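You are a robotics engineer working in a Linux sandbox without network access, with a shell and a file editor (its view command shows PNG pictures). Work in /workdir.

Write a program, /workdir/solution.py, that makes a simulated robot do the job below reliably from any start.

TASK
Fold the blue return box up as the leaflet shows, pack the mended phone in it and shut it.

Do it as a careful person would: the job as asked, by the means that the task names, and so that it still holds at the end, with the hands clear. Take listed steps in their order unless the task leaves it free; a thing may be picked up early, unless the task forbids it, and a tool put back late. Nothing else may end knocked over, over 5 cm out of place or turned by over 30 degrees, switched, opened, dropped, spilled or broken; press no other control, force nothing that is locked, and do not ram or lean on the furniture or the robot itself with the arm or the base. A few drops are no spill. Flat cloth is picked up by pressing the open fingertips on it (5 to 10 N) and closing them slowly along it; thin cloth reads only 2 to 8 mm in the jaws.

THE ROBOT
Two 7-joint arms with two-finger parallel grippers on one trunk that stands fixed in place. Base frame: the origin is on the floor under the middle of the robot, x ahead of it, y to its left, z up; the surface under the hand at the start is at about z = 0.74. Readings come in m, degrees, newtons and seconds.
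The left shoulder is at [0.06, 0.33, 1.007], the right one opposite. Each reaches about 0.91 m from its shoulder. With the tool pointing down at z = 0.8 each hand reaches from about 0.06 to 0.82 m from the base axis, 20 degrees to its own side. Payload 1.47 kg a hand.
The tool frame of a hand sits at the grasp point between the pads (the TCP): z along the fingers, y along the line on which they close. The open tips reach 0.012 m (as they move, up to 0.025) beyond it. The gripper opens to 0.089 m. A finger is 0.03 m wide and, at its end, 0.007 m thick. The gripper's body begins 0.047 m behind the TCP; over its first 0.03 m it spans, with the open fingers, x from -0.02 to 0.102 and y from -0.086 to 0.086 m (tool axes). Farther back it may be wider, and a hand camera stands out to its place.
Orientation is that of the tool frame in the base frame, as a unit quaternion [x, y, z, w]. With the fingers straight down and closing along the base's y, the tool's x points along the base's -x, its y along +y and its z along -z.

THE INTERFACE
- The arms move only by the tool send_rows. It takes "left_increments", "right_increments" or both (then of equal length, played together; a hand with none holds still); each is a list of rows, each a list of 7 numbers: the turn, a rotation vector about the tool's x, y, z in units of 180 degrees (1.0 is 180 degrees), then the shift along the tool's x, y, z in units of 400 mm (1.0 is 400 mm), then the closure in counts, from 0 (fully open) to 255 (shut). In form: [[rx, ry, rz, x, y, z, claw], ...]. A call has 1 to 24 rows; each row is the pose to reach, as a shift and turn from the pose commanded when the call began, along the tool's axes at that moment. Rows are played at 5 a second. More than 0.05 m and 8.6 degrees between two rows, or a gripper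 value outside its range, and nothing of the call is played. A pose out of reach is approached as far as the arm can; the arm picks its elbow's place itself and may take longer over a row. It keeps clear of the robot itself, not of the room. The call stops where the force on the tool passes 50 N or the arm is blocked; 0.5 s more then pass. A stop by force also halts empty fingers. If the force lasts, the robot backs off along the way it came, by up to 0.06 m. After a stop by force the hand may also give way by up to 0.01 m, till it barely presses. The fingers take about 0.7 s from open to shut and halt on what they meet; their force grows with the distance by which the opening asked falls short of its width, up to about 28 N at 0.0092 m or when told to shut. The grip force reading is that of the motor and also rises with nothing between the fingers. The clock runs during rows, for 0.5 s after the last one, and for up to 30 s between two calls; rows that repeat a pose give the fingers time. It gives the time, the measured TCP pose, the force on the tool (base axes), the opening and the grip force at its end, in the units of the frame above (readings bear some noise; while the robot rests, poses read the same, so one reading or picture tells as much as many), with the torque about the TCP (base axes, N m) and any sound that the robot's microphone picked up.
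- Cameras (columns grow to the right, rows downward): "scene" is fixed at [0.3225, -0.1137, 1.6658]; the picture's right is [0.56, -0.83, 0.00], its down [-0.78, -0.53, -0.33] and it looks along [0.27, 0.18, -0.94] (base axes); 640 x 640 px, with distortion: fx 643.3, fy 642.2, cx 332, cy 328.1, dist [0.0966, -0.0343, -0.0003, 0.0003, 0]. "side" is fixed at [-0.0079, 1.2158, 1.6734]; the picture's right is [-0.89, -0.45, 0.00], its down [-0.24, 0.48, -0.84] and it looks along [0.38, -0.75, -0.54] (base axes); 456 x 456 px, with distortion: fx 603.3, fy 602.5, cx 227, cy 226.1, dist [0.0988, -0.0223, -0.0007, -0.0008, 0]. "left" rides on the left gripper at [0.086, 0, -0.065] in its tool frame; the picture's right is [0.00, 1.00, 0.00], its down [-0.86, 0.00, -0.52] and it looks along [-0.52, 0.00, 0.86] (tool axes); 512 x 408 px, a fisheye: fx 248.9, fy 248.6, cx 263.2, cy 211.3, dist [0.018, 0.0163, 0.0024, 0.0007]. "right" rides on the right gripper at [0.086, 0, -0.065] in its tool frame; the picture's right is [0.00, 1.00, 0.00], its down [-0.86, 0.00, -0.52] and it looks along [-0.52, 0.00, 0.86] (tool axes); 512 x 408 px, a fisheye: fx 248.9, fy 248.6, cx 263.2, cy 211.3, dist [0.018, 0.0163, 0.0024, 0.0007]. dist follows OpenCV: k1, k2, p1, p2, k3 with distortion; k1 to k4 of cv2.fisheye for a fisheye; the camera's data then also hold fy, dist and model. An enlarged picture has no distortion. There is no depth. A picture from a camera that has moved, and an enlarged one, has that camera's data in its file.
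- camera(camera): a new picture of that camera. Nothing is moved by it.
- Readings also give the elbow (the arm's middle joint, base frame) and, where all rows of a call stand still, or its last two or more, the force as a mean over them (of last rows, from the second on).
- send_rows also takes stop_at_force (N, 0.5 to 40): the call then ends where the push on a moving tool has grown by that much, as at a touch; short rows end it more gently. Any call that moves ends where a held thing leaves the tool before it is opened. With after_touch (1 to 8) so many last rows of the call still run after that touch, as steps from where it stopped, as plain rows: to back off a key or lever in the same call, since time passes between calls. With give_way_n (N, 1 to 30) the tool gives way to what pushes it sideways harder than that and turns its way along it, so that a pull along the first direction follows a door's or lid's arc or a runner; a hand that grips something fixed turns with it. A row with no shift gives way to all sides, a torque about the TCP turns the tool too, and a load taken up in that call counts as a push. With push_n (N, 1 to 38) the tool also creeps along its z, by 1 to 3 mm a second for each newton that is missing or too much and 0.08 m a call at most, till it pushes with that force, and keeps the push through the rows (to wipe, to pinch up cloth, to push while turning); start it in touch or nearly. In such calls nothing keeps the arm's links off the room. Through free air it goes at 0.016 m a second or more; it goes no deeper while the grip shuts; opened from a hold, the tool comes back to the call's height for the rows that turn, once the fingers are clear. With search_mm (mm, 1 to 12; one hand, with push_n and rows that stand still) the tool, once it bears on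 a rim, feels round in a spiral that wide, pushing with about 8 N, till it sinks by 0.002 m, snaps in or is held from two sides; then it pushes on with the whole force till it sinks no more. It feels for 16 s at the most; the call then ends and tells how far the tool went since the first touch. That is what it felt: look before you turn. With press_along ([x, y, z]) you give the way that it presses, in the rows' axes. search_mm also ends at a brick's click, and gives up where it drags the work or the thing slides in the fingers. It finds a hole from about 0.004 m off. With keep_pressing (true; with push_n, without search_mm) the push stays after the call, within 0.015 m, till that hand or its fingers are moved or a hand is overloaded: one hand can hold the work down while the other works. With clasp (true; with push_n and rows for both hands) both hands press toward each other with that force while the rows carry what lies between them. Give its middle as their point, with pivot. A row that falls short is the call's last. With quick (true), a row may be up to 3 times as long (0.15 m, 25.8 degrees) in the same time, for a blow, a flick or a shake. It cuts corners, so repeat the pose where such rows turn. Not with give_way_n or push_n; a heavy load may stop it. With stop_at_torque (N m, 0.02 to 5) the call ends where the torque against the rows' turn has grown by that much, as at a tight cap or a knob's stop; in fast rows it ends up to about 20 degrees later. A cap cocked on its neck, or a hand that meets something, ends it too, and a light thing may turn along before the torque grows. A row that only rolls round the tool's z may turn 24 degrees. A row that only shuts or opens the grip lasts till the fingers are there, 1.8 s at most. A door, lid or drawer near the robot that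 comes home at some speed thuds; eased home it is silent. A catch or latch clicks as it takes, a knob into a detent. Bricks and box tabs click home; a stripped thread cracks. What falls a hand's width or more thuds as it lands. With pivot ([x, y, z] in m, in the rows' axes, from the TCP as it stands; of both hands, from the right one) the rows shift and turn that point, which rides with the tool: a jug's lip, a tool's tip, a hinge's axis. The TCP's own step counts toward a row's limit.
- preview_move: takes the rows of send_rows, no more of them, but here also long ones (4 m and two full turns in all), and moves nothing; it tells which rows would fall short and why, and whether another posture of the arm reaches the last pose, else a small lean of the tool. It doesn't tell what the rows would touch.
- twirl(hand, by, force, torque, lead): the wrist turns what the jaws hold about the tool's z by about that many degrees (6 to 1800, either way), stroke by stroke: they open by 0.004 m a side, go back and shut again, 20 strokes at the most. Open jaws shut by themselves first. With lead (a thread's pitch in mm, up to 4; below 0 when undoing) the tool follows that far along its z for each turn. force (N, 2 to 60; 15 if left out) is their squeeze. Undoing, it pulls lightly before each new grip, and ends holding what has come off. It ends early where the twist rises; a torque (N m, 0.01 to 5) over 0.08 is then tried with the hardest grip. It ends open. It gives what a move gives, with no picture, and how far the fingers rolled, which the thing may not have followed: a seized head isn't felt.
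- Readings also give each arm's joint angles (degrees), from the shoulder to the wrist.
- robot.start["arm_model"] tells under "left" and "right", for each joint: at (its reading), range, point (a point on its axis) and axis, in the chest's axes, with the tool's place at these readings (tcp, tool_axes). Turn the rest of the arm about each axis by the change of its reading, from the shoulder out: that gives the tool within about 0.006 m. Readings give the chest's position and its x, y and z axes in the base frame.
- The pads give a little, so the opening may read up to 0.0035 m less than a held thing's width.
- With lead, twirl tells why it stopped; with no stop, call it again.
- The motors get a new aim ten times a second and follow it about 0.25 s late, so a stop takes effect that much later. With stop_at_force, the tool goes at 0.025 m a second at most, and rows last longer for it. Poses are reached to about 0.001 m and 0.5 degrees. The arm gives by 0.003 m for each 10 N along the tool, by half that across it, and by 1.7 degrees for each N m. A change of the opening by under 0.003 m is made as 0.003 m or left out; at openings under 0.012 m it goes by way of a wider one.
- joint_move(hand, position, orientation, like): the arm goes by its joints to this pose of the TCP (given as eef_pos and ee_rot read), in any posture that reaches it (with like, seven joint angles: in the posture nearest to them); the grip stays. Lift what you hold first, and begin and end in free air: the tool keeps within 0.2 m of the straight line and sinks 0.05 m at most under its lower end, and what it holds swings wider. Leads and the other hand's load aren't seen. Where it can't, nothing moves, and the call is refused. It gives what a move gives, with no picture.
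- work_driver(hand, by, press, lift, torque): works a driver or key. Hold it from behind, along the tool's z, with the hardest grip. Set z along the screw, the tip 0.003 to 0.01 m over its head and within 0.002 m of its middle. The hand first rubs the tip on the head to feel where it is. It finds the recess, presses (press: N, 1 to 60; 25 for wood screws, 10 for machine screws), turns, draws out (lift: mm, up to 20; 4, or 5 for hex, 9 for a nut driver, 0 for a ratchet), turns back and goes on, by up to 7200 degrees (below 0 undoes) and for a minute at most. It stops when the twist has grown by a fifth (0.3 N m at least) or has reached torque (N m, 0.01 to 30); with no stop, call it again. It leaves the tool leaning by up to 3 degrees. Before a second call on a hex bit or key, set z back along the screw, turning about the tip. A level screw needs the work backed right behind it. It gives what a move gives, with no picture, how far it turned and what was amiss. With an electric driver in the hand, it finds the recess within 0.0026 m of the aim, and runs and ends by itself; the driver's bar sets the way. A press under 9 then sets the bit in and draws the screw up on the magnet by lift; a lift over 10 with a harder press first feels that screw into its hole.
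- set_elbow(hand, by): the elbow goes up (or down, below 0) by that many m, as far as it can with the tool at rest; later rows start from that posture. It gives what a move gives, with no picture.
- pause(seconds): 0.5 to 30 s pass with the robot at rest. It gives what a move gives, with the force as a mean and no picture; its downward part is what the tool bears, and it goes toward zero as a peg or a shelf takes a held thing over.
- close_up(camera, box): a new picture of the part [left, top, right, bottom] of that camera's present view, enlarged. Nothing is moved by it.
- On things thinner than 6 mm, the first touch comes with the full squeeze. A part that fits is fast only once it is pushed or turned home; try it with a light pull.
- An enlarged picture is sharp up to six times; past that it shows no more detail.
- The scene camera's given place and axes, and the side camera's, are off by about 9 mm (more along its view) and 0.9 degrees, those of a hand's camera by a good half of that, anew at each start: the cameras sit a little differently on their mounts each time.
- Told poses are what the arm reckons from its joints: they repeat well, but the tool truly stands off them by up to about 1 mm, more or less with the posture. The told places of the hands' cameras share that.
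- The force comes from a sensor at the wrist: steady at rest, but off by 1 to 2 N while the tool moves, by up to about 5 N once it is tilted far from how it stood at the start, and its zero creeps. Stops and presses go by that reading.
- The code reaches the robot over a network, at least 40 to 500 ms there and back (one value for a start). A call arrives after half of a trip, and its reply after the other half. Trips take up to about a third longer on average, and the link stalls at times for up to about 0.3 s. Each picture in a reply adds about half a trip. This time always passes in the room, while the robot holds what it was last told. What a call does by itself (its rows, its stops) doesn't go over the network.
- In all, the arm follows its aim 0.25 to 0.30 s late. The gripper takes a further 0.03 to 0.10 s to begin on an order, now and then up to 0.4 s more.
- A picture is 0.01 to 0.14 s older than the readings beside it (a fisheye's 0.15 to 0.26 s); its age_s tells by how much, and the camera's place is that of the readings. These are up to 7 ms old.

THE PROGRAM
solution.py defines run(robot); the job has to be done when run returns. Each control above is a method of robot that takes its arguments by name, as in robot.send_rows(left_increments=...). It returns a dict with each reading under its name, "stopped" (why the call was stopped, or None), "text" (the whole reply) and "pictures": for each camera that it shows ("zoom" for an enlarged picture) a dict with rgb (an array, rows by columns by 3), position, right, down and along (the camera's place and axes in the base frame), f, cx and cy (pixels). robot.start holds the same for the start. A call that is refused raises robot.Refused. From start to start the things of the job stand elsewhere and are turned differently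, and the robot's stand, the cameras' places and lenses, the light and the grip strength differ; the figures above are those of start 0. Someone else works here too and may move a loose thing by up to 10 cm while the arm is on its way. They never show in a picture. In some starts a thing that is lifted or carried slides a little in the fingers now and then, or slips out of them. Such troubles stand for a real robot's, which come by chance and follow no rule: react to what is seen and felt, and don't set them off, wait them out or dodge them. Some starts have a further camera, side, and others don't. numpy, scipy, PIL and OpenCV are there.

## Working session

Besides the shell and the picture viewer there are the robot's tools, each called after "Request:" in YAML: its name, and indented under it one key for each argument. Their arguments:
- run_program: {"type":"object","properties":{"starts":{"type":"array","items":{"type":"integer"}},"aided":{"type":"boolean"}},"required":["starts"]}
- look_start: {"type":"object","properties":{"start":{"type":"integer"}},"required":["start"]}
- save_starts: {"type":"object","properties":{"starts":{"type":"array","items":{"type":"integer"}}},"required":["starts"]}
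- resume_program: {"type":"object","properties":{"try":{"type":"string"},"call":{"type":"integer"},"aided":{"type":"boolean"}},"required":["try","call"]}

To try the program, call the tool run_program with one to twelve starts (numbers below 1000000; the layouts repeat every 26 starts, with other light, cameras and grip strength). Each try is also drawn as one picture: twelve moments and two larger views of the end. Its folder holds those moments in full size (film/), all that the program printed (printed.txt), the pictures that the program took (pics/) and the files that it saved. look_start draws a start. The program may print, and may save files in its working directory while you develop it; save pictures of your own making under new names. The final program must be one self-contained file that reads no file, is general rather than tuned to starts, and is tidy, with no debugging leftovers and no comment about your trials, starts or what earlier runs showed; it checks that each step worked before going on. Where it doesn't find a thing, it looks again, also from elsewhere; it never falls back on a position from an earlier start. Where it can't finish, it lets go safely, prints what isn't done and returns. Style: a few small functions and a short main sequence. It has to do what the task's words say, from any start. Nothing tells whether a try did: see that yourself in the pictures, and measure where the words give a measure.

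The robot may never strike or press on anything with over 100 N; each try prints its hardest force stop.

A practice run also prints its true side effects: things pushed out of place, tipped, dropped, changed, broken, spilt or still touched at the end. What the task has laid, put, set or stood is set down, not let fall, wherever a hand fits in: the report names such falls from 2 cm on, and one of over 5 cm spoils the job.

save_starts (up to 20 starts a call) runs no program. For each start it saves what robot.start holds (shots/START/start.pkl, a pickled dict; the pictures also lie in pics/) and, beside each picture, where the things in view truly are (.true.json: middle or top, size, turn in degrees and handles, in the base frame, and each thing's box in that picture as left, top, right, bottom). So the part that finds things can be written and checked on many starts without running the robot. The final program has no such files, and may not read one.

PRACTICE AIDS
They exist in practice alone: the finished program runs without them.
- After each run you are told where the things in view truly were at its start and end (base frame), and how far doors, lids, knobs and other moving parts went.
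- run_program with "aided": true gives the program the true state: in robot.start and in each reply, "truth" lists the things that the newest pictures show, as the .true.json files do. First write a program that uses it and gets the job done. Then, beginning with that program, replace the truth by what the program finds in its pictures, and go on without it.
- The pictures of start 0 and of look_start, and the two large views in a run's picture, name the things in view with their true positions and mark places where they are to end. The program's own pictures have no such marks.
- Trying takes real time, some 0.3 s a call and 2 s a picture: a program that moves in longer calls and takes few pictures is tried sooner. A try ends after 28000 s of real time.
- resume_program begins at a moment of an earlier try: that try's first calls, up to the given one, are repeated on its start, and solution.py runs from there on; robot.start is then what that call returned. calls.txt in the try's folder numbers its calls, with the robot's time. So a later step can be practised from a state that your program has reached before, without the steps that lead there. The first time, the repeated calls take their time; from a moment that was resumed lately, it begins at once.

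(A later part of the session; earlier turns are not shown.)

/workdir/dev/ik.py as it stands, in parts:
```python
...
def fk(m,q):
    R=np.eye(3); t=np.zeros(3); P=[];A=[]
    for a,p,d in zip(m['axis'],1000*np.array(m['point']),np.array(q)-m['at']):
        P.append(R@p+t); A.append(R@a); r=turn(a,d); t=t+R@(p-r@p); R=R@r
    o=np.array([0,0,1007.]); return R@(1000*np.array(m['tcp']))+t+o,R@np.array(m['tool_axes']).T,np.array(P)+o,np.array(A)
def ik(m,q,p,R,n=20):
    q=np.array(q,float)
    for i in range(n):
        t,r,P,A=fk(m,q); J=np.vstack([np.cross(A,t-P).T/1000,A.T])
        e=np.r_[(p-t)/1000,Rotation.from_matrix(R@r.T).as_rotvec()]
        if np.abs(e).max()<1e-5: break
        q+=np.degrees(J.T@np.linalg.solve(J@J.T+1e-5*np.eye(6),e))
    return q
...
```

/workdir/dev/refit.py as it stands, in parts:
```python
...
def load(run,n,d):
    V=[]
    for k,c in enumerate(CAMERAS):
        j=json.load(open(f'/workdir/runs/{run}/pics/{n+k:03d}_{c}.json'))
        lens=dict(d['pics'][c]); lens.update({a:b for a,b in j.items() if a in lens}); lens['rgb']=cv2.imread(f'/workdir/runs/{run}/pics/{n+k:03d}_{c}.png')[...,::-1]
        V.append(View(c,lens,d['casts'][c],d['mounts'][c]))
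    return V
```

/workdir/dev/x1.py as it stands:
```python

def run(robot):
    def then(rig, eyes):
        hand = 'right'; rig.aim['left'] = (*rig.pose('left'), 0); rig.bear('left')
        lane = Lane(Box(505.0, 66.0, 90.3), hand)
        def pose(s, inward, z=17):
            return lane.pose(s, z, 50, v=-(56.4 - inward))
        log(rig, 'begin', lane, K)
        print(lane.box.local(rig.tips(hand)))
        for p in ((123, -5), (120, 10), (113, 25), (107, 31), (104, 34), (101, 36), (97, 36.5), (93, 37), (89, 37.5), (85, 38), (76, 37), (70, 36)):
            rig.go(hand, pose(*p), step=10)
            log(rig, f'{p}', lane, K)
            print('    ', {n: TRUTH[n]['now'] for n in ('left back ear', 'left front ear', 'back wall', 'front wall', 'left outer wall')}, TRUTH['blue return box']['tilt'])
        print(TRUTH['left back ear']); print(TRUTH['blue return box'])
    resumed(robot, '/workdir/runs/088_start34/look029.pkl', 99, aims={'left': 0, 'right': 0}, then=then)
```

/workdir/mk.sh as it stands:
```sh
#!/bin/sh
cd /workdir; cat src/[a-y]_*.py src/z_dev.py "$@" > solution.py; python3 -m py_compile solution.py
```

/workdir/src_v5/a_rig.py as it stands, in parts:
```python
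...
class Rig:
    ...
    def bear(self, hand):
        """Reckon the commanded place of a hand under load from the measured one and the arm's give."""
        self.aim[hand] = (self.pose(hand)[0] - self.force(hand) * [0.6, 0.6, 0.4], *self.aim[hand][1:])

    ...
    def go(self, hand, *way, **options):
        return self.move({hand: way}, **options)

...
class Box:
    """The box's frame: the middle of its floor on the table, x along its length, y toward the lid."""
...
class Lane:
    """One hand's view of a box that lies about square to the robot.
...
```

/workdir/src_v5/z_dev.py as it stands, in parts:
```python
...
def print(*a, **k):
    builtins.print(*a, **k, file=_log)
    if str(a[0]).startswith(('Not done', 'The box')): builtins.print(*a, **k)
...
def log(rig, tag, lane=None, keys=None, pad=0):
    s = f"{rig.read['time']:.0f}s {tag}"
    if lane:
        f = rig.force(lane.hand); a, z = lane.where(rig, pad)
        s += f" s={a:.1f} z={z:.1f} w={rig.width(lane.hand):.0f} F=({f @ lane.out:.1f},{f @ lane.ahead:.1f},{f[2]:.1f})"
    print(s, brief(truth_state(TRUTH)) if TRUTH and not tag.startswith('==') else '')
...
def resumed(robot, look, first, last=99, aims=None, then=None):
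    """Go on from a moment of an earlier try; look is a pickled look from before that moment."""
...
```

Request:
resume_program:
  try: "088_start34"
  call: 225
  aided: true

```text
start 34: the program crashed; ended at 327 s after 1 calls; force stops 0; side effects: return box back is still touched; return box right back ear is still touched; return box left back ear is still touched; picture: runs/109_start34/film.png
truly, at the start (base frame, m): blue return box middle [0.581, 0.078, 0.741], turned 7.0 degrees; mended phone middle [0.489, -0.203, 0.748], turned -126.0 degrees; blue return box inside top [0.581, 0.082, 0.743], turned 7.0 degrees; blue return box left back ear middle [0.453, 0.143, 0.741], turned to 0.0 degrees (shut 90.0, open 0.0); blue return box left front ear middle [0.472, -0.014, 0.741], turned to -0.0 degrees (shut 90.0, open 0.0); blue return box left lid wing middle [0.459, 0.226, 0.741], turned to 0.0 degrees (shut 90.0, open 0.0); blue return box left wall top middle [0.433, 0.061, 0.741], turned to 0.0 degrees (shut 90.0, open 0.0); blue return box left outer wall middle [0.46, 0.064, 0.741], turned to 0.0 degrees (shut 90.0, open 0.0); blue return box left inner wall middle [0.406, 0.057, 0.741], turned to 0.0 degrees (shut 90.0, open 0.0); blue return box back wall middle [0.572, 0.158, 0.741], turned to -0.0 degrees (shut 90.0, open 0.0); blue return box lid middle [0.563, 0.237, 0.741], turned to -0.0 degrees (shut 90.0, open 0.0); blue return box front wall middle [0.591, -0.001, 0.741], turned to 0.0 degrees (shut 90.0, open 0.0); blue return box tuck flap middle [0.554, 0.311, 0.741], turned to -0.0 degrees (shut 90.0, open 0.0); blue return box right lid wing middle [0.666, 0.251, 0.741], turned to 0.0 degrees (shut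 90.0, open 0.0); blue return box right back ear middle [0.691, 0.171, 0.741], turned to 0.0 degrees (shut 90.0, open 0.0); blue return box right outer wall middle [0.703, 0.093, 0.741], turned to 0.0 degrees (shut 90.0, open 0.0)
truly, at the end (base frame, m): blue return box middle [0.507, 0.067, 0.742], turned 92.0 degrees; mended phone middle [0.523, -0.295, 0.748], turned -90.0 degrees; blue return box inside top [0.503, 0.067, 0.743], turned 92.0 degrees; blue return box right back ear middle [0.447, 0.185, 0.764], turned to 2.9 degrees (shut 90.0, open 0.0); blue return box left back ear middle [0.459, -0.053, 0.764], turned to 11.6 degrees (shut 90.0, open 0.0); blue return box right outer wall middle [0.502, 0.19, 0.742], turned to 0.1 degrees (shut 90.0, open 0.0); blue return box right lid wing middle [0.424, 0.169, 0.842], turned to 0.2 degrees (shut 90.0, open 0.0); blue return box left wall top middle [0.512, -0.082, 0.742], turned to -0.0 degrees (shut 90.0, open 0.0); blue return box left outer wall middle [0.511, -0.055, 0.742], turned to 0.3 degrees (shut 90.0, open 0.0); blue return box right wall top middle [0.501, 0.217, 0.742], turned to 0.0 degrees (shut 90.0, open 0.0); blue return box left lid wing middle [0.432, -0.04, 0.842], turned to 0.3 degrees (shut 90.0, open 0.0); blue return box left inner wall middle [0.513, -0.109, 0.742], turned to -0.0 degrees (shut 90.0, open 0.0); blue return box right inner wall middle [0.5, 0.244, 0.742], turned to -0.0 degrees (shut 90.0, open 0.0); blue return box back wall middle [0.45, 0.065, 0.766], turned to 89.2 degrees (shut 90.0, open 0.0); blue return box left front ear middle [0.544, -0.03, 0.766], turned to 81.8 degrees (shut 90.0, open 0.0); blue return box lid middle [0.429, 0.065, 0.84], turned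 to -21.4 degrees (shut 90.0, open 0.0)
truly, parts that move: blue return box left back ear turns from 90 (shut) to 0 (open) degrees: 0 at the start, -6.3 to 11.6 on the way, 11.6 at the end; blue return box left front ear turns from 90 (shut) to 0 (open) degrees: -0 at the start, -42.4 to 141.5 on the way, 81.8 at the end; blue return box left lid wing turns from 90 (shut) to 0 (open) degrees: 0 at the start, 0 to 0.4 on the way, 0.3 at the end; blue return box left wall top turns from 90 (shut) to 0 (open) degrees: 0 at the start, 0 to 0 on the way, -0 at the end; blue return box left outer wall turns from 90 (shut) to 0 (open) degrees: 0 at the start, 0 to 1.8 on the way, 0.3 at the end; blue return box left inner wall turns from 90 (shut) to 0 (open) degrees: 0 at the start, 0 to 0 on the way, -0 at the end; blue return box back wall turns from 90 (shut) to 0 (open) degrees: -0 at the start, -0 to 137.6 on the way, 89.2 at the end; blue return box lid turns from 90 (shut) to 0 (open) degrees: -0 at the start, -44.7 to 9.7 on the way, -21.4 at the end
Traceback (most recent call last):
  File "solution.py", line 1267, in run
    resumed(robot, '/workdir/runs/088_start34/look029.pkl', 99, aims={'left': 0, 'right': 0}, then=then)
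    ~~~~~~~^^^^^^^^^^^^^^^^^^^^^^^^^^^^^^^^^^^^^^^^^^^^^^^^^^^^^^^^^^^^^^^^^^^^^^^^^^^^^^^^^^^^^^^^^^^^^
  File "solution.py", line 1248, in resumed
    if then: then(rig, eyes)
             ~~~~^^^^^^^^^^^
  File "solution.py", line 1265, in then
    print('    ', {n: TRUTH[n]['now'] for n in ('left back ear', 'left front ear', 'back wall', 'front wall', 'left outer wall')}, TRUTH['blue return box']['tilt'])
                      ~~~~~^^^
KeyError: 'front wall'
```

```bash
cd /workdir && sed -i "s/{n: TRUTH\[n\]\['now'\] for n in ('left back ear', 'left front ear', 'back wall', 'front wall', 'left outer wall')}/{n: TRUTH[n]['now'] for n in ('left back ear', 'left front ear', 'back wall', 'front wall', 'left outer wall') if n in TRUTH}/" dev/x1.py && ./mk.sh dev/x1.py
```

```text
(no output)
```

Request:
resume_program:
  try: "088_start34"
  call: 225
  aided: true

```text
start 34: the program ran to its end; ended at 336 s after 12 calls; force stops 0; side effects: return box back is still touched; return box right back ear is still touched; return box left back ear is still touched; picture: runs/110_start34/film.png
truly, at the start (base frame, m): blue return box middle [0.581, 0.078, 0.741], turned 7.0 degrees; mended phone middle [0.489, -0.203, 0.748], turned -126.0 degrees; blue return box inside top [0.581, 0.082, 0.743], turned 7.0 degrees; blue return box left back ear middle [0.453, 0.143, 0.741], turned to 0.0 degrees (shut 90.0, open 0.0); blue return box left front ear middle [0.472, -0.014, 0.741], turned to -0.0 degrees (shut 90.0, open 0.0); blue return box left lid wing middle [0.459, 0.226, 0.741], turned to 0.0 degrees (shut 90.0, open 0.0); blue return box left wall top middle [0.433, 0.061, 0.741], turned to 0.0 degrees (shut 90.0, open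 0.0); blue return box left outer wall middle [0.46, 0.064, 0.741], turned to 0.0 degrees (shut 90.0, open 0.0); blue return box left inner wall middle [0.406, 0.057, 0.741], turned to 0.0 degrees (shut 90.0, open 0.0); blue return box back wall middle [0.572, 0.158, 0.741], turned to -0.0 degrees (shut 90.0, open 0.0); blue return box lid middle [0.563, 0.237, 0.741], turned to -0.0 degrees (shut 90.0, open 0.0); blue return box front wall middle [0.591, -0.001, 0.741], turned to 0.0 degrees (shut 90.0, open 0.0); blue return box tuck flap middle [0.554, 0.311, 0.741], turned to -0.0 degrees (shut 90.0, open 0.0); blue return box right lid wing middle [0.666, 0.251, 0.741], turned to 0.0 degrees (shut 90.0, open 0.0); blue return box right back ear middle [0.691, 0.171, 0.741], turned to 0.0 degrees (shut 90.0, open 0.0); blue return box right outer wall middle [0.703, 0.093, 0.741], turned to 0.0 degrees (shut 90.0, open 0.0)
truly, at the end (base frame, m): blue return box middle [0.505, 0.067, 0.741], turned 91.0 degrees; mended phone middle [0.523, -0.295, 0.748], turned -90.0 degrees; blue return box inside top [0.501, 0.067, 0.743], turned 91.0 degrees; blue return box right back ear middle [0.447, 0.186, 0.764], turned to 1.2 degrees (shut 90.0, open 0.0); blue return box left back ear middle [0.463, -0.009, 0.764], turned to 144.4 degrees (shut 90.0, open 0.0); blue return box left outer wall middle [0.506, -0.056, 0.742], turned to 0.3 degrees (shut 90.0, open 0.0); blue return box left front ear middle [0.54, -0.031, 0.766], turned to 81.8 degrees (shut 90.0, open 0.0); blue return box right outer wall middle [0.503, 0.189, 0.742], turned to 0.1 degrees (shut 90.0, open 0.0); blue return box left wall top middle [0.507, -0.083, 0.742], turned to -0.0 degrees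 (shut 90.0, open 0.0); blue return box right lid wing middle [0.425, 0.17, 0.842], turned to 0.2 degrees (shut 90.0, open 0.0); blue return box right wall top middle [0.503, 0.217, 0.742], turned to 0.0 degrees (shut 90.0, open 0.0); blue return box left lid wing middle [0.428, -0.038, 0.842], turned to 0.3 degrees (shut 90.0, open 0.0); blue return box left inner wall middle [0.507, -0.11, 0.742], turned to -0.0 degrees (shut 90.0, open 0.0); blue return box back wall middle [0.448, 0.066, 0.766], turned to 89.2 degrees (shut 90.0, open 0.0); blue return box right inner wall middle [0.503, 0.244, 0.742], turned to -0.0 degrees (shut 90.0, open 0.0); blue return box front wall middle [0.563, 0.068, 0.765], turned to 86.1 degrees (shut 90.0, open 0.0)
truly, parts that move: blue return box left back ear turns from 90 (shut) to 0 (open) degrees: 0 at the start, -0.7 to 144.4 on the way, 144.4 at the end; blue return box left front ear turns from 90 (shut) to 0 (open) degrees: -0 at the start, -0 to 81.8 on the way, 81.8 at the end; blue return box left lid wing turns from 90 (shut) to 0 (open) degrees: 0 at the start, 0 to 0.3 on the way, 0.3 at the end; blue return box left wall top turns from 90 (shut) to 0 (open) degrees: 0 at the start, 0 to 0 on the way, -0 at the end; blue return box left outer wall turns from 90 (shut) to 0 (open) degrees: 0 at the start, 0 to 0.3 on the way, 0.3 at the end; blue return box left inner wall turns from 90 (shut) to 0 (open) degrees: 0 at the start, 0 to 0 on the way, -0 at the end; blue return box back wall turns from 90 (shut) to 0 (open) degrees: -0 at the start, -0 to 89.4 on the way, 89.2 at the end; blue return box lid turns from 90 (shut) to 0 (open) degrees: -0 at the start, -21.4 to -0 on the way, -21.4 at the end
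```

```bash
cd /workdir && cat runs/110_start34/log.txt | cut -c1-400
```

```text
325s begin s=121.6 z=17.3 w=0 F=(0.4,0.2,-0.3) [504,66,90] bw=89 l=-21 rfe=-22
[-121.6  106.    17.3]
327s (123, -5) s=123.2 z=16.4 w=0 F=(-0.0,-1.4,-0.8) [507,67,92] bw=89 l=-21 lfe=82 lbe=12 rfe=-22 rbe=3
     {'left back ear': 11.6, 'left front ear': 81.8, 'back wall': 89.2, 'left outer wall': 0.3} 0
328s (120, 10) s=120.2 z=16.9 w=0 F=(0.8,-1.5,0.2) [510,70,94] bw=89 l=-21 lfe=82 lbe=29 rfe=-22 rbe=5
     {'left back ear': 28.6, 'left front ear': 81.8, 'back wall': 89.0, 'left outer wall': 0.3} 0
329s (113, 25) s=113.8 z=16.6 w=0 F=(0.9,-1.0,-0.4) [513,72,96] bw=89 l=-21 lfe=82 lbe=51 rfe=-22 rbe=6
     {'left back ear': 50.9, 'left front ear': 81.8, 'back wall': 88.9, 'left outer wall': 0.3} 0
330s (107, 31) s=107.5 z=17.0 w=0 F=(1.3,-0.3,-0.1) [513,72,96] bw=89 l=-21 lfe=82 lbe=67 rfe=-22 rbe=6
     {'left back ear': 67.4, 'left front ear': 81.8, 'back wall': 88.8, 'left outer wall': 0.3} 0
331s (104, 34) s=105.3 z=17.1 w=0 F=(1.1,-0.5,-0.3) [509,69,93] bw=89 l=-21 lfe=82 lbe=78 rfe=-22 rbe=5
     {'left back ear': 78.2, 'left front ear': 81.8, 'back wall': 88.9, 'left outer wall': 0.3} 0
331s (101, 36) s=101.8 z=17.2 w=0 F=(0.7,-0.6,-0.3) [508,68,92] bw=89 l=-21 lfe=82 lbe=85 rfe=-22 rbe=3
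     {'left back ear': 84.6, 'left front ear': 81.8, 'back wall': 89.0, 'left outer wall': 0.3} 0
332s (97, 36.5) s=98.3 z=17.1 w=0 F=(1.9,-0.5,-0.3) [507,68,92] bw=89 l=-21 lfe=82 lbe=90 rfe=-22
     {'left back ear': 89.6, 'left front ear': 81.8, 'back wall': 89.1, 'left outer wall': 0.3} 0
333s (93, 37) s=94.0 z=17.5 w=0 F=(1.6,-0.2,-0.4) [507,68,92] bw=89 l=-21 lfe=82 lbe=104 rfe=-22
     {'left back ear': 103.7, 'left front ear': 81.8, 'back wall': 89.1, 'left outer wall': 0.3} 0
334s (89, 37.5) s=89.8 z=17.7 w=0 F=(1.7,0.1,-0.3) [506,68,92] bw=89 l=-21 lfe=82 lbe=114 rfe=-22
     {'left back ear': 113.6, 'left front ear': 81.8, 'back wall': 89.1, 'left outer wall': 0.3} 0
335s (85, 38) s=85.8 z=16.8 w=0 F=(1.7,0.5,-0.5) [506,67,91] bw=89 l=-21 lfe=82 lbe=122 rfe=-22
     {'left back ear': 121.9, 'left front ear': 81.8, 'back wall': 89.1, 'left outer wall': 0.3} 0
335s (76, 37) s=76.0 z=16.8 w=0 F=(1.1,0.1,-0.2) [505,67,91] fw=86 bw=89 l=-21 lfe=82 lbe=138 rfe=-22
     {'left back ear': 138.4, 'left front ear': 81.8, 'back wall': 89.2, 'front wall': 86.1, 'left outer wall': 0.3} 0
336s (70, 36) s=70.3 z=17.2 w=0 F=(0.9,0.4,-0.2) [505,67,91] fw=86 bw=89 l=-21 lfe=82 lbe=144 rfe=-22
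     {'left back ear': 144.4, 'left front ear': 81.8, 'back wall': 89.2, 'front wall': 86.1, 'left outer wall': 0.3} 0
{'name': 'blue return box left back ear', 'centre': [0.463, -0.009, 0.764], 'handles': [[0.475, 0.008, 0.761]], 'moves': 'turns', 'axis': [-0.01, 0.0, 1.0], 'pivot': [0.449, -0.029, 0.766], 'now': 144.4, 'shut_open': [90.0, 0.0]}
{'name': 'blue return box', 'centre': [0.505, 0.067, 0.741], 'size': [0.196, 0.113, 0.003], 'yaw': 91.0, 'tilt': 0, 'foot_top_z': [0.74, 0.743]}
```

```bash
cd /workdir && cat > dev/x1.py <<'E'

def run(robot):
    def then(rig, eyes):
        hand = 'right'; rig.aim['left'] = (*rig.pose('left'), 0); rig.bear('left')
        lane = Lane(Box(502.0, 66.0, 90.3), hand)
        def pose(s, inward, z=17):
            return lane.pose(s, z, 50, v=-(56.4 - inward))
        log(rig, 'begin', lane, K)
        rig.go(hand, *[pose(*p) for p in ((123, -5), (122, 14), (117, 32), (108, 42), (101, 43), (85, 40), (76, 37), (70, 36))], step=10)
        log(rig, 'ear', lane, K)
    resumed(robot, '/workdir/runs/088_start34/look029.pkl', 99, aims={'left': 0, 'right': 0}, then=then)
E
./mk.sh dev/x1.py
```

```text
(no output)
```

Request:
resume_program:
  try: "088_start34"
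  call: 225
  aided: true

```text
start 34: the program ran to its end; ended at 329 s after 1 calls; force stops 0; side effects: return box back is still touched; return box right back ear is still touched; return box left back ear is still touched; picture: runs/111_start34/film.png
truly, at the start (base frame, m): blue return box middle [0.581, 0.078, 0.741], turned 7.0 degrees; mended phone middle [0.489, -0.203, 0.748], turned -126.0 degrees; blue return box inside top [0.581, 0.082, 0.743], turned 7.0 degrees; blue return box left back ear middle [0.453, 0.143, 0.741], turned to 0.0 degrees (shut 90.0, open 0.0); blue return box left front ear middle [0.472, -0.014, 0.741], turned to -0.0 degrees (shut 90.0, open 0.0); blue return box left lid wing middle [0.459, 0.226, 0.741], turned to 0.0 degrees (shut 90.0, open 0.0); blue return box left wall top middle [0.433, 0.061, 0.741], turned to 0.0 degrees (shut 90.0, open 0.0); blue return box left outer wall middle [0.46, 0.064, 0.741], turned to 0.0 degrees (shut 90.0, open 0.0); blue return box left inner wall middle [0.406, 0.057, 0.741], turned to 0.0 degrees (shut 90.0, open 0.0); blue return box back wall middle [0.572, 0.158, 0.741], turned to -0.0 degrees (shut 90.0, open 0.0); blue return box lid middle [0.563, 0.237, 0.741], turned to -0.0 degrees (shut 90.0, open 0.0); blue return box front wall middle [0.591, -0.001, 0.741], turned to 0.0 degrees (shut 90.0, open 0.0); blue return box tuck flap middle [0.554, 0.311, 0.741], turned to -0.0 degrees (shut 90.0, open 0.0); blue return box right lid wing middle [0.666, 0.251, 0.741], turned to 0.0 degrees (shut 90.0, open 0.0); blue return box right back ear middle [0.691, 0.171, 0.741], turned to 0.0 degrees (shut 90.0, open 0.0); blue return box right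 outer wall middle [0.703, 0.093, 0.741], turned to 0.0 degrees (shut 90.0, open 0.0)
truly, at the end (base frame, m): blue return box middle [0.516, 0.084, 0.742], turned 97.0 degrees; mended phone middle [0.523, -0.295, 0.748], turned -90.0 degrees; blue return box inside top [0.513, 0.084, 0.743], turned 97.0 degrees; blue return box right back ear middle [0.449, 0.196, 0.764], turned to 6.0 degrees (shut 90.0, open 0.0); blue return box left back ear middle [0.495, -0.011, 0.765], turned to 97.9 degrees (shut 90.0, open 0.0); blue return box left outer wall middle [0.53, -0.038, 0.742], turned to 0.3 degrees (shut 90.0, open 0.0); blue return box left wall top middle [0.534, -0.065, 0.742], turned to -0.0 degrees (shut 90.0, open 0.0); blue return box right outer wall middle [0.502, 0.206, 0.742], turned to 0.1 degrees (shut 90.0, open 0.0); blue return box right lid wing middle [0.426, 0.179, 0.842], turned to 0.2 degrees (shut 90.0, open 0.0); blue return box left front ear middle [0.561, -0.01, 0.766], turned to 81.8 degrees (shut 90.0, open 0.0); blue return box left lid wing middle [0.45, -0.028, 0.842], turned to 0.3 degrees (shut 90.0, open 0.0); blue return box left inner wall middle [0.537, -0.091, 0.742], turned to -0.0 degrees (shut 90.0, open 0.0); blue return box right wall top middle [0.499, 0.233, 0.742], turned to 0.0 degrees (shut 90.0, open 0.0); blue return box right inner wall middle [0.496, 0.26, 0.742], turned to -0.0 degrees (shut 90.0, open 0.0); blue return box back wall middle [0.46, 0.078, 0.766], turned to 89.0 degrees (shut 90.0, open 0.0); blue return box right front ear middle [0.57, 0.209, 0.764], turned to -21.7 degrees (shut 90.0, open 0.0)
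truly, parts that move: blue return box left back ear turns from 90 (shut) to 0 (open) degrees: 0 at the start, -0.7 to 97.9 on the way, 97.9 at the end; blue return box left front ear turns from 90 (shut) to 0 (open) degrees: -0 at the start, -0 to 81.8 on the way, 81.8 at the end; blue return box left lid wing turns from 90 (shut) to 0 (open) degrees: 0 at the start, 0 to 0.3 on the way, 0.3 at the end; blue return box left wall top turns from 90 (shut) to 0 (open) degrees: 0 at the start, 0 to 0 on the way, -0 at the end; blue return box left outer wall turns from 90 (shut) to 0 (open) degrees: 0 at the start, 0 to 0.3 on the way, 0.3 at the end; blue return box left inner wall turns from 90 (shut) to 0 (open) degrees: 0 at the start, 0 to 0 on the way, -0 at the end; blue return box back wall turns from 90 (shut) to 0 (open) degrees: -0 at the start, -0 to 89.4 on the way, 89 at the end; blue return box lid turns from 90 (shut) to 0 (open) degrees: -0 at the start, -21.4 to -0 on the way, -21.4 at the end
```

```bash
cd /workdir && cat runs/111_start34/log.txt | cut -c1-400
```

```text
325s begin s=121.6 z=17.3 w=0 F=(0.4,0.2,-0.3) [504,66,90] bw=89 l=-21 rfe=-22
329s ear s=84.6 z=17.0 w=0 F=(18.6,0.6,2.2) [516,84,97] bw=89 l=-21 lfe=82 lbe=95 rfe=-22 rbe=6
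```

```bash
cd /workdir && cat > dev/x1.py <<'E'

def run(robot):
    def then(rig, eyes):
        hand = 'right'; rig.aim['left'] = (*rig.pose('left'), 0); rig.bear('left')
        lane = Lane(Box(502.0, 66.0, 90.3), hand)
        def pose(s, inward, z=17):
            return lane.pose(s, z, 50, v=-(56.4 - inward))
        log(rig, 'begin', lane, K)
        rig.go(hand, pose(134, -48))
        rig.go(hand, *[pose(*p) for p in ((134, -28), (139, -10), (136, 7), (127, 21), (114, 31))], step=10)
        log(rig, 'mid', lane, K)
        rig.go(hand, *[pose(*p) for p in ((101, 37), (85, 39), (76, 37), (70, 36))], step=10)
        log(rig, 'ear', lane, K)
    resumed(robot, '/workdir/runs/088_start34/look029.pkl', 99, aims={'left': 0, 'right': 0}, then=then)
E
./mk.sh dev/x1.py
```

```text
(no output)
```

Request:
resume_program:
  try: "088_start34"
  call: 225
  aided: true

```text
start 34: the program ran to its end; ended at 331 s after 3 calls; force stops 0; side effects: return box back is still touched; return box right back ear is still touched; return box left back ear is still touched; picture: runs/112_start34/film.png
truly, at the start (base frame, m): blue return box middle [0.581, 0.078, 0.741], turned 7.0 degrees; mended phone middle [0.489, -0.203, 0.748], turned -126.0 degrees; blue return box inside top [0.581, 0.082, 0.743], turned 7.0 degrees; blue return box left back ear middle [0.453, 0.143, 0.741], turned to 0.0 degrees (shut 90.0, open 0.0); blue return box left front ear middle [0.472, -0.014, 0.741], turned to -0.0 degrees (shut 90.0, open 0.0); blue return box left lid wing middle [0.459, 0.226, 0.741], turned to 0.0 degrees (shut 90.0, open 0.0); blue return box left wall top middle [0.433, 0.061, 0.741], turned to 0.0 degrees (shut 90.0,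 open 0.0); blue return box left outer wall middle [0.46, 0.064, 0.741], turned to 0.0 degrees (shut 90.0, open 0.0); blue return box left inner wall middle [0.406, 0.057, 0.741], turned to 0.0 degrees (shut 90.0, open 0.0); blue return box back wall middle [0.572, 0.158, 0.741], turned to -0.0 degrees (shut 90.0, open 0.0); blue return box lid middle [0.563, 0.237, 0.741], turned to -0.0 degrees (shut 90.0, open 0.0); blue return box front wall middle [0.591, -0.001, 0.741], turned to 0.0 degrees (shut 90.0, open 0.0); blue return box tuck flap middle [0.554, 0.311, 0.741], turned to -0.0 degrees (shut 90.0, open 0.0); blue return box right lid wing middle [0.666, 0.251, 0.741], turned to 0.0 degrees (shut 90.0, open 0.0); blue return box right back ear middle [0.691, 0.171, 0.741], turned to 0.0 degrees (shut 90.0, open 0.0); blue return box right outer wall middle [0.703, 0.093, 0.741], turned to 0.0 degrees (shut 90.0, open 0.0)
truly, at the end (base frame, m): blue return box middle [0.504, 0.066, 0.742], turned 91.0 degrees; mended phone middle [0.523, -0.295, 0.748], turned -90.0 degrees; blue return box inside top [0.5, 0.066, 0.743], turned 91.0 degrees; blue return box right back ear middle [0.447, 0.185, 0.764], turned to 1.2 degrees (shut 90.0, open 0.0); blue return box left back ear middle [0.461, -0.008, 0.764], turned to 149.0 degrees (shut 90.0, open 0.0); blue return box left outer wall middle [0.506, -0.056, 0.742], turned to 0.3 degrees (shut 90.0, open 0.0); blue return box left front ear middle [0.539, -0.032, 0.766], turned to 81.8 degrees (shut 90.0, open 0.0); blue return box right outer wall middle [0.503, 0.189, 0.742], turned to 0.1 degrees (shut 90.0, open 0.0); blue return box left wall top middle [0.506, -0.084, 0.742], turned to -0.0 degrees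 (shut 90.0, open 0.0); blue return box right lid wing middle [0.425, 0.17, 0.842], turned to 0.2 degrees (shut 90.0, open 0.0); blue return box right wall top middle [0.503, 0.216, 0.742], turned to 0.0 degrees (shut 90.0, open 0.0); blue return box left lid wing middle [0.427, -0.039, 0.842], turned to 0.3 degrees (shut 90.0, open 0.0); blue return box back wall middle [0.448, 0.066, 0.766], turned to 89.2 degrees (shut 90.0, open 0.0); blue return box left inner wall middle [0.506, -0.11, 0.742], turned to -0.0 degrees (shut 90.0, open 0.0); blue return box right inner wall middle [0.503, 0.243, 0.742], turned to -0.0 degrees (shut 90.0, open 0.0); blue return box front wall middle [0.562, 0.067, 0.765], turned to 86.1 degrees (shut 90.0, open 0.0)
truly, parts that move: blue return box left back ear turns from 90 (shut) to 0 (open) degrees: 0 at the start, -0.7 to 149 on the way, 149 at the end; blue return box left front ear turns from 90 (shut) to 0 (open) degrees: -0 at the start, -0 to 81.8 on the way, 81.8 at the end; blue return box left lid wing turns from 90 (shut) to 0 (open) degrees: 0 at the start, 0 to 0.3 on the way, 0.3 at the end; blue return box left wall top turns from 90 (shut) to 0 (open) degrees: 0 at the start, 0 to 0 on the way, -0 at the end; blue return box left outer wall turns from 90 (shut) to 0 (open) degrees: 0 at the start, 0 to 0.3 on the way, 0.3 at the end; blue return box left inner wall turns from 90 (shut) to 0 (open) degrees: 0 at the start, 0 to 0 on the way, -0 at the end; blue return box back wall turns from 90 (shut) to 0 (open) degrees: -0 at the start, -0 to 89.4 on the way, 89.2 at the end; blue return box lid turns from 90 (shut) to 0 (open) degrees: -0 at the start, -21.4 to -0 on the way, -21.4 at the end
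```

```bash
cd /workdir && cat runs/112_start34/log.txt | cut -c1-400
```

```text
325s begin s=121.6 z=17.3 w=0 F=(0.4,0.2,-0.3) [504,66,90] bw=89 l=-21 rfe=-22
329s mid s=114.4 z=16.7 w=0 F=(0.9,-0.2,-0.6) [506,67,92] bw=89 l=-21 lfe=82 lbe=68 rfe=-22
331s ear s=70.6 z=17.1 w=0 F=(0.8,0.5,-0.4) [504,66,91] fw=86 bw=89 l=-21 lfe=82 lbe=149 rfe=-22
```

```bash
cd /workdir && python3 - <<'E'
import json,glob,numpy as np
for s in range(26):
    f=glob.glob(f'shots/{s}/*scene*.true.json')+glob.glob(f'shots/{s}/pics/*scene*.true.json')+glob.glob(f'pics/*{s}*scene*.true.json')
    if not f: print(s,'none'); continue
    d=json.load(open(f[0])); d=d if isinstance(d,list) else d.get('things',d)
    T={t['name']:t for t in d}
    p=T['mended phone']; b=T['blue return box']
    pc=np.array(p['centre'][:2])*1000
    print(s,'phone',pc.round(),round((p['yaw']+90+90)%180-90),'dist',round(np.linalg.norm(pc-[60,-330])),'box',(np.array(b['centre'][:2])*1000).round(),b['yaw'],[n for n in T if 'return box' not in n and n!='mended phone'])
E
cat dev/ik.py | head -60; cat runs/099_start1036/log.txt | head -20
```

```text
0 phone [ 594. -205.] -21 dist 548 box [636.  31.] 55.0 []
1 phone [ 724. -212.] 24 dist 674 box [574.  24.] -54.0 []
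2 phone [ 435. -172.] 51 dist 407 box [541. 148.] -156.0 []
3 phone [ 668. -271.] -24 dist 611 box [583.   0.] -69.0 []
4 phone [ 625. -248.] -65 dist 571 box [599.  82.] 142.0 []
5 phone [ 392. -277.] 37 dist 336 box [392. -18.] -40.0 []
6 phone [ 560. -242.] -49 dist 508 box [458. 104.] -96.0 []
7 phone [ 623. -199.] 54 dist 578 box [566. 154.] -55.0 []
8 phone [ 489. -203.] -36 dist 447 box [581.  78.] 7.0 []
9 phone [ 600. -204.] -77 dist 555 box [540.  83.] 2.0 []
10 phone [ 527. -160.] 55 dist 497 box [491. 125.] -66.0 []
11 phone [ 445. -247.] -80 dist 394 box [450.   1.] -8.0 []
12 phone [ 466. -258.] -55 dist 412 box [511. -35.] -45.0 []
13 phone [ 633. -233.] 41 dist 581 box [531.  88.] -44.0 []
14 phone [ 635. -260.] 30 dist 579 box [588.  87.] -111.0 []
15 phone [ 673. -272.] 29 dist 616 box [684.  20.] 62.0 []
16 phone [ 599. -307.] 15 dist 539 box [511. -57.] -39.0 []
17 phone [ 434. -169.] -41 dist 407 box [548.  87.] -11.0 []
18 phone [ 581. -238.] 32 dist 529 box [489. -18.] 134.0 []
19 phone [ 414. -251.] -28 dist 363 box [439. -15.] -131.0 []
20 phone [ 661. -206.] -75 dist 614 box [543.  37.] -41.0 []
21 phone [ 637. -375.] -2 dist 579 box [535. -18.] -117.0 []
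22 phone [ 773. -120.] 89 dist 743 box [564. 123.] 18.0 []
23 phone [ 696. -209.] -45 dist 647 box [554.  25.] -71.0 []
24 phone [ 418. -157.] 67 dist 398 box [528.  17.] -8.0 []
25 phone [ 674. -218.] 32 dist 624 box [570. -19.] -18.0 []
import pickle,sys
exec(open('/workdir/src/a_rig.py').read())
np.set_printoptions(suppress=True,precision=1,linewidth=160)
def fk(m,q):
    R=np.eye(3); t=np.zeros(3); P=[];A=[]
    for a,p,d in zip(m['axis'],1000*np.array(m['point']),np.array(q)-m['at']):
        P.append(R@p+t); A.append(R@a); r=turn(a,d); t=t+R@(p-r@p); R=R@r
    o=np.array([0,0,1007.]); return R@(1000*np.array(m['tcp']))+t+o,R@np.array(m['tool_axes']).T,np.array(P)+o,np.array(A)
def ik(m,q,p,R,n=20):
    q=np.array(q,float)
    for i in range(n):
        t,r,P,A=fk(m,q); J=np.vstack([np.cross(A,t-P).T/1000,A.T])
        e=np.r_[(p-t)/1000,Rotation.from_matrix(R@r.T).as_rotvec()]
        if np.abs(e).max()<1e-5: break
        q+=np.degrees(J.T@np.linalg.solve(J@J.T+1e-5*np.eye(6),e))
    return q
if __name__=='__main__':
    s=pickle.load(open('/workdir/shots/6/start.pkl','rb'))
    class Rb: start=s
    rig=Rig(Rb); m=s['arm_model']['right']; q=m['at']; print(fk(m,q)[2][3],s['right_elbow'],fk(m,q)[1],q)
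    R=Lane(Box(486,11,-32),'right',-32)
    for tag,way in (('ready -32 130',[R.pose(121,92,9,30)]),('caught -25 128',[R.pose(104,1,9,30,1)]),('lifted -30 130',[R.pose(54,118,36,30,1)]),('away -33 130',[R.pose(100,125,35,30,1)]),('free -40 129',[R.pose(118,85,35)]),('push -38 124',[R.pose(92,18,35)]),('press -33 122',[R.pose(25,3,35)]),('off -24 129',[R.pose(150,139,0)])):
        for p,r,w in rig.steps('right',way,10,3): q=ik(m,q,p,r)
        rig.aim['right']=way[-1]; print(tag,fk(m,q)[2][3],q)
55s == CALIB11 [566,124,18]  | err (1.8,1.2,0.2)  lay [551.8 167. ]
57s PHONE11 [ 776.3 -122.6] 89 | err [ 3.3 -2.6] -0
60s PHONE12 [ 776.3 -122.6] 89 | err [ 3.3 -2.6] -0
65s PHONE13 [ 774.2 -123.2] -90 | err [ 1.2 -3.2] 1
73s phone 50.8 s=0.6 z=21.1 w=51 F=(0.1,0.0,-0.5) [564,123,18] 
78s set down s=-0.1 z=13.0 w=51 F=(0.0,-0.2,-0.9) [564,123,18] 
85s PHONE14 [ 525.2 -296.5] 0 | err [ 1.2 -1.5] 0
85s == moving the phone out of the way (1) 
86s LOOK15 0.75 [566,124,18]  | err (2.4,1.2,0.2) 
89s LOOK16 0.75 [566,124,18]  | err (2.4,1.3,0.2) 
93s LOOK17 0.62 [566,124,18]  | err (1.6,0.6,0.2) 
104s stroke -0 [ -64.2 -140.4    0. ] F=7.0 4.1 [529,24,20] 
107s LOOK18 0.67 [530,24,20]  | err (1.5,-0.1,-0.3) 
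110s LOOK19 0.64 [529,24,20]  | err (1.4,-0.2,-0.3) 
119s stroke -32 [-18.7 -19.5   0. ] F=4.9 4.1 [508,8,4] 
122s LOOK20 0.64 [508,7,4]  | err (0.3,-0.2,0.4) 
128s LOOK21 0.75 [509,7,4]  | err (0.9,0.0,0.4) 
128s == sliding the blank into place (1) 
135s hold s=81.2 z=2.8 w=0 F=(0.4,-2.4,20.3) [508,7,4] 
140s table -1.0 s=112.3 z=0.6 w=46 F=(0.8,-1.9,4.0) [508,7,4] 
```

```bash
cd /workdir && cat > dev/ik4.py <<'E'
exec(open('/workdir/dev/ik.py').read().split("if __name__")[0])
s=pickle.load(open('/workdir/shots/22/start.pkl','rb'))
m=s['arm_model']['right']; t,R,P,A=fk(m,m['at']); print(t);print(P);print(A); print(m['range'])
print('upper',np.linalg.norm(P[3]-P[1]),'fore',np.linalg.norm(P[5]-P[3]),'hand',np.linalg.norm(t-P[5]), R.T@(t-P[5]))
for e in (0,10,20,30,45,60):
    q=np.array(m['at'],float); q[3]=e; t,R,P,A=fk(m,q); print(e,np.linalg.norm(P[5]-P[1]))
E
python3 dev/ik4.py; for s in 0 1 2 3 22; do python3 -c "
import pickle,numpy as np
s=pickle.load(open('/workdir/shots/$s/start.pkl','rb'));print(s['chest position'] if 'chest position' in s else [k for k in s if 'chest' in k], s['arm_model']['right']['point'][:2])"; done
```

```text
[ 437.9 -149.6 1048.6]
[[  60.  -330.  1007. ]
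 [  60.  -330.  1007. ]
 [  29.2 -398.3 1290.3]
 [  74.  -373.2 1301.2]
 [ 374.3 -191.1 1295.4]
 [ 374.3 -191.1 1295.4]
 [ 437.9 -149.6 1198.4]]
[[ 0.   0.   1. ]
 [-0.9  0.4  0. ]
 [-0.1 -0.2  1. ]
 [-0.5  0.8  0.1]
 [ 0.8  0.5 -0.2]
 [-0.5  0.8 -0. ]
 [-0.  -0.  -1. ]]
[[-175.0, 175.0], [-116.0, 118.0], [-175.0, 175.0], [-3.0, 181.0], [-175.0, 175.0], [-95.0, 178.0], [-175.0, 175.0]]
upper 297.684195079282 fore 351.246551584496 hand 258.21977073802867 [-63.6  41.5 246.8]
0 636.0931659279033
10 644.8448742290296
20 648.7229721570288
30 647.6973275275687
45 636.9921834760709
60 615.4676117665384
[0.0001, 0.0001, 1.0071] [[0.06, -0.33, 0.0], [0.06, -0.33, 0.0]]
[0.0001, 0.0, 1.0071] [[0.06, -0.33, 0.0], [0.06, -0.33, 0.0]]
[0.0, -0.0002, 1.0071] [[0.06, -0.33, 0.0], [0.06, -0.33, 0.0]]
[0.0002, -0.0001, 1.007] [[0.06, -0.33, 0.0], [0.06, -0.33, 0.0]]
[0.0, -0.0001, 1.0071] [[0.06, -0.33, 0.0], [0.06, -0.33, 0.0]]
```

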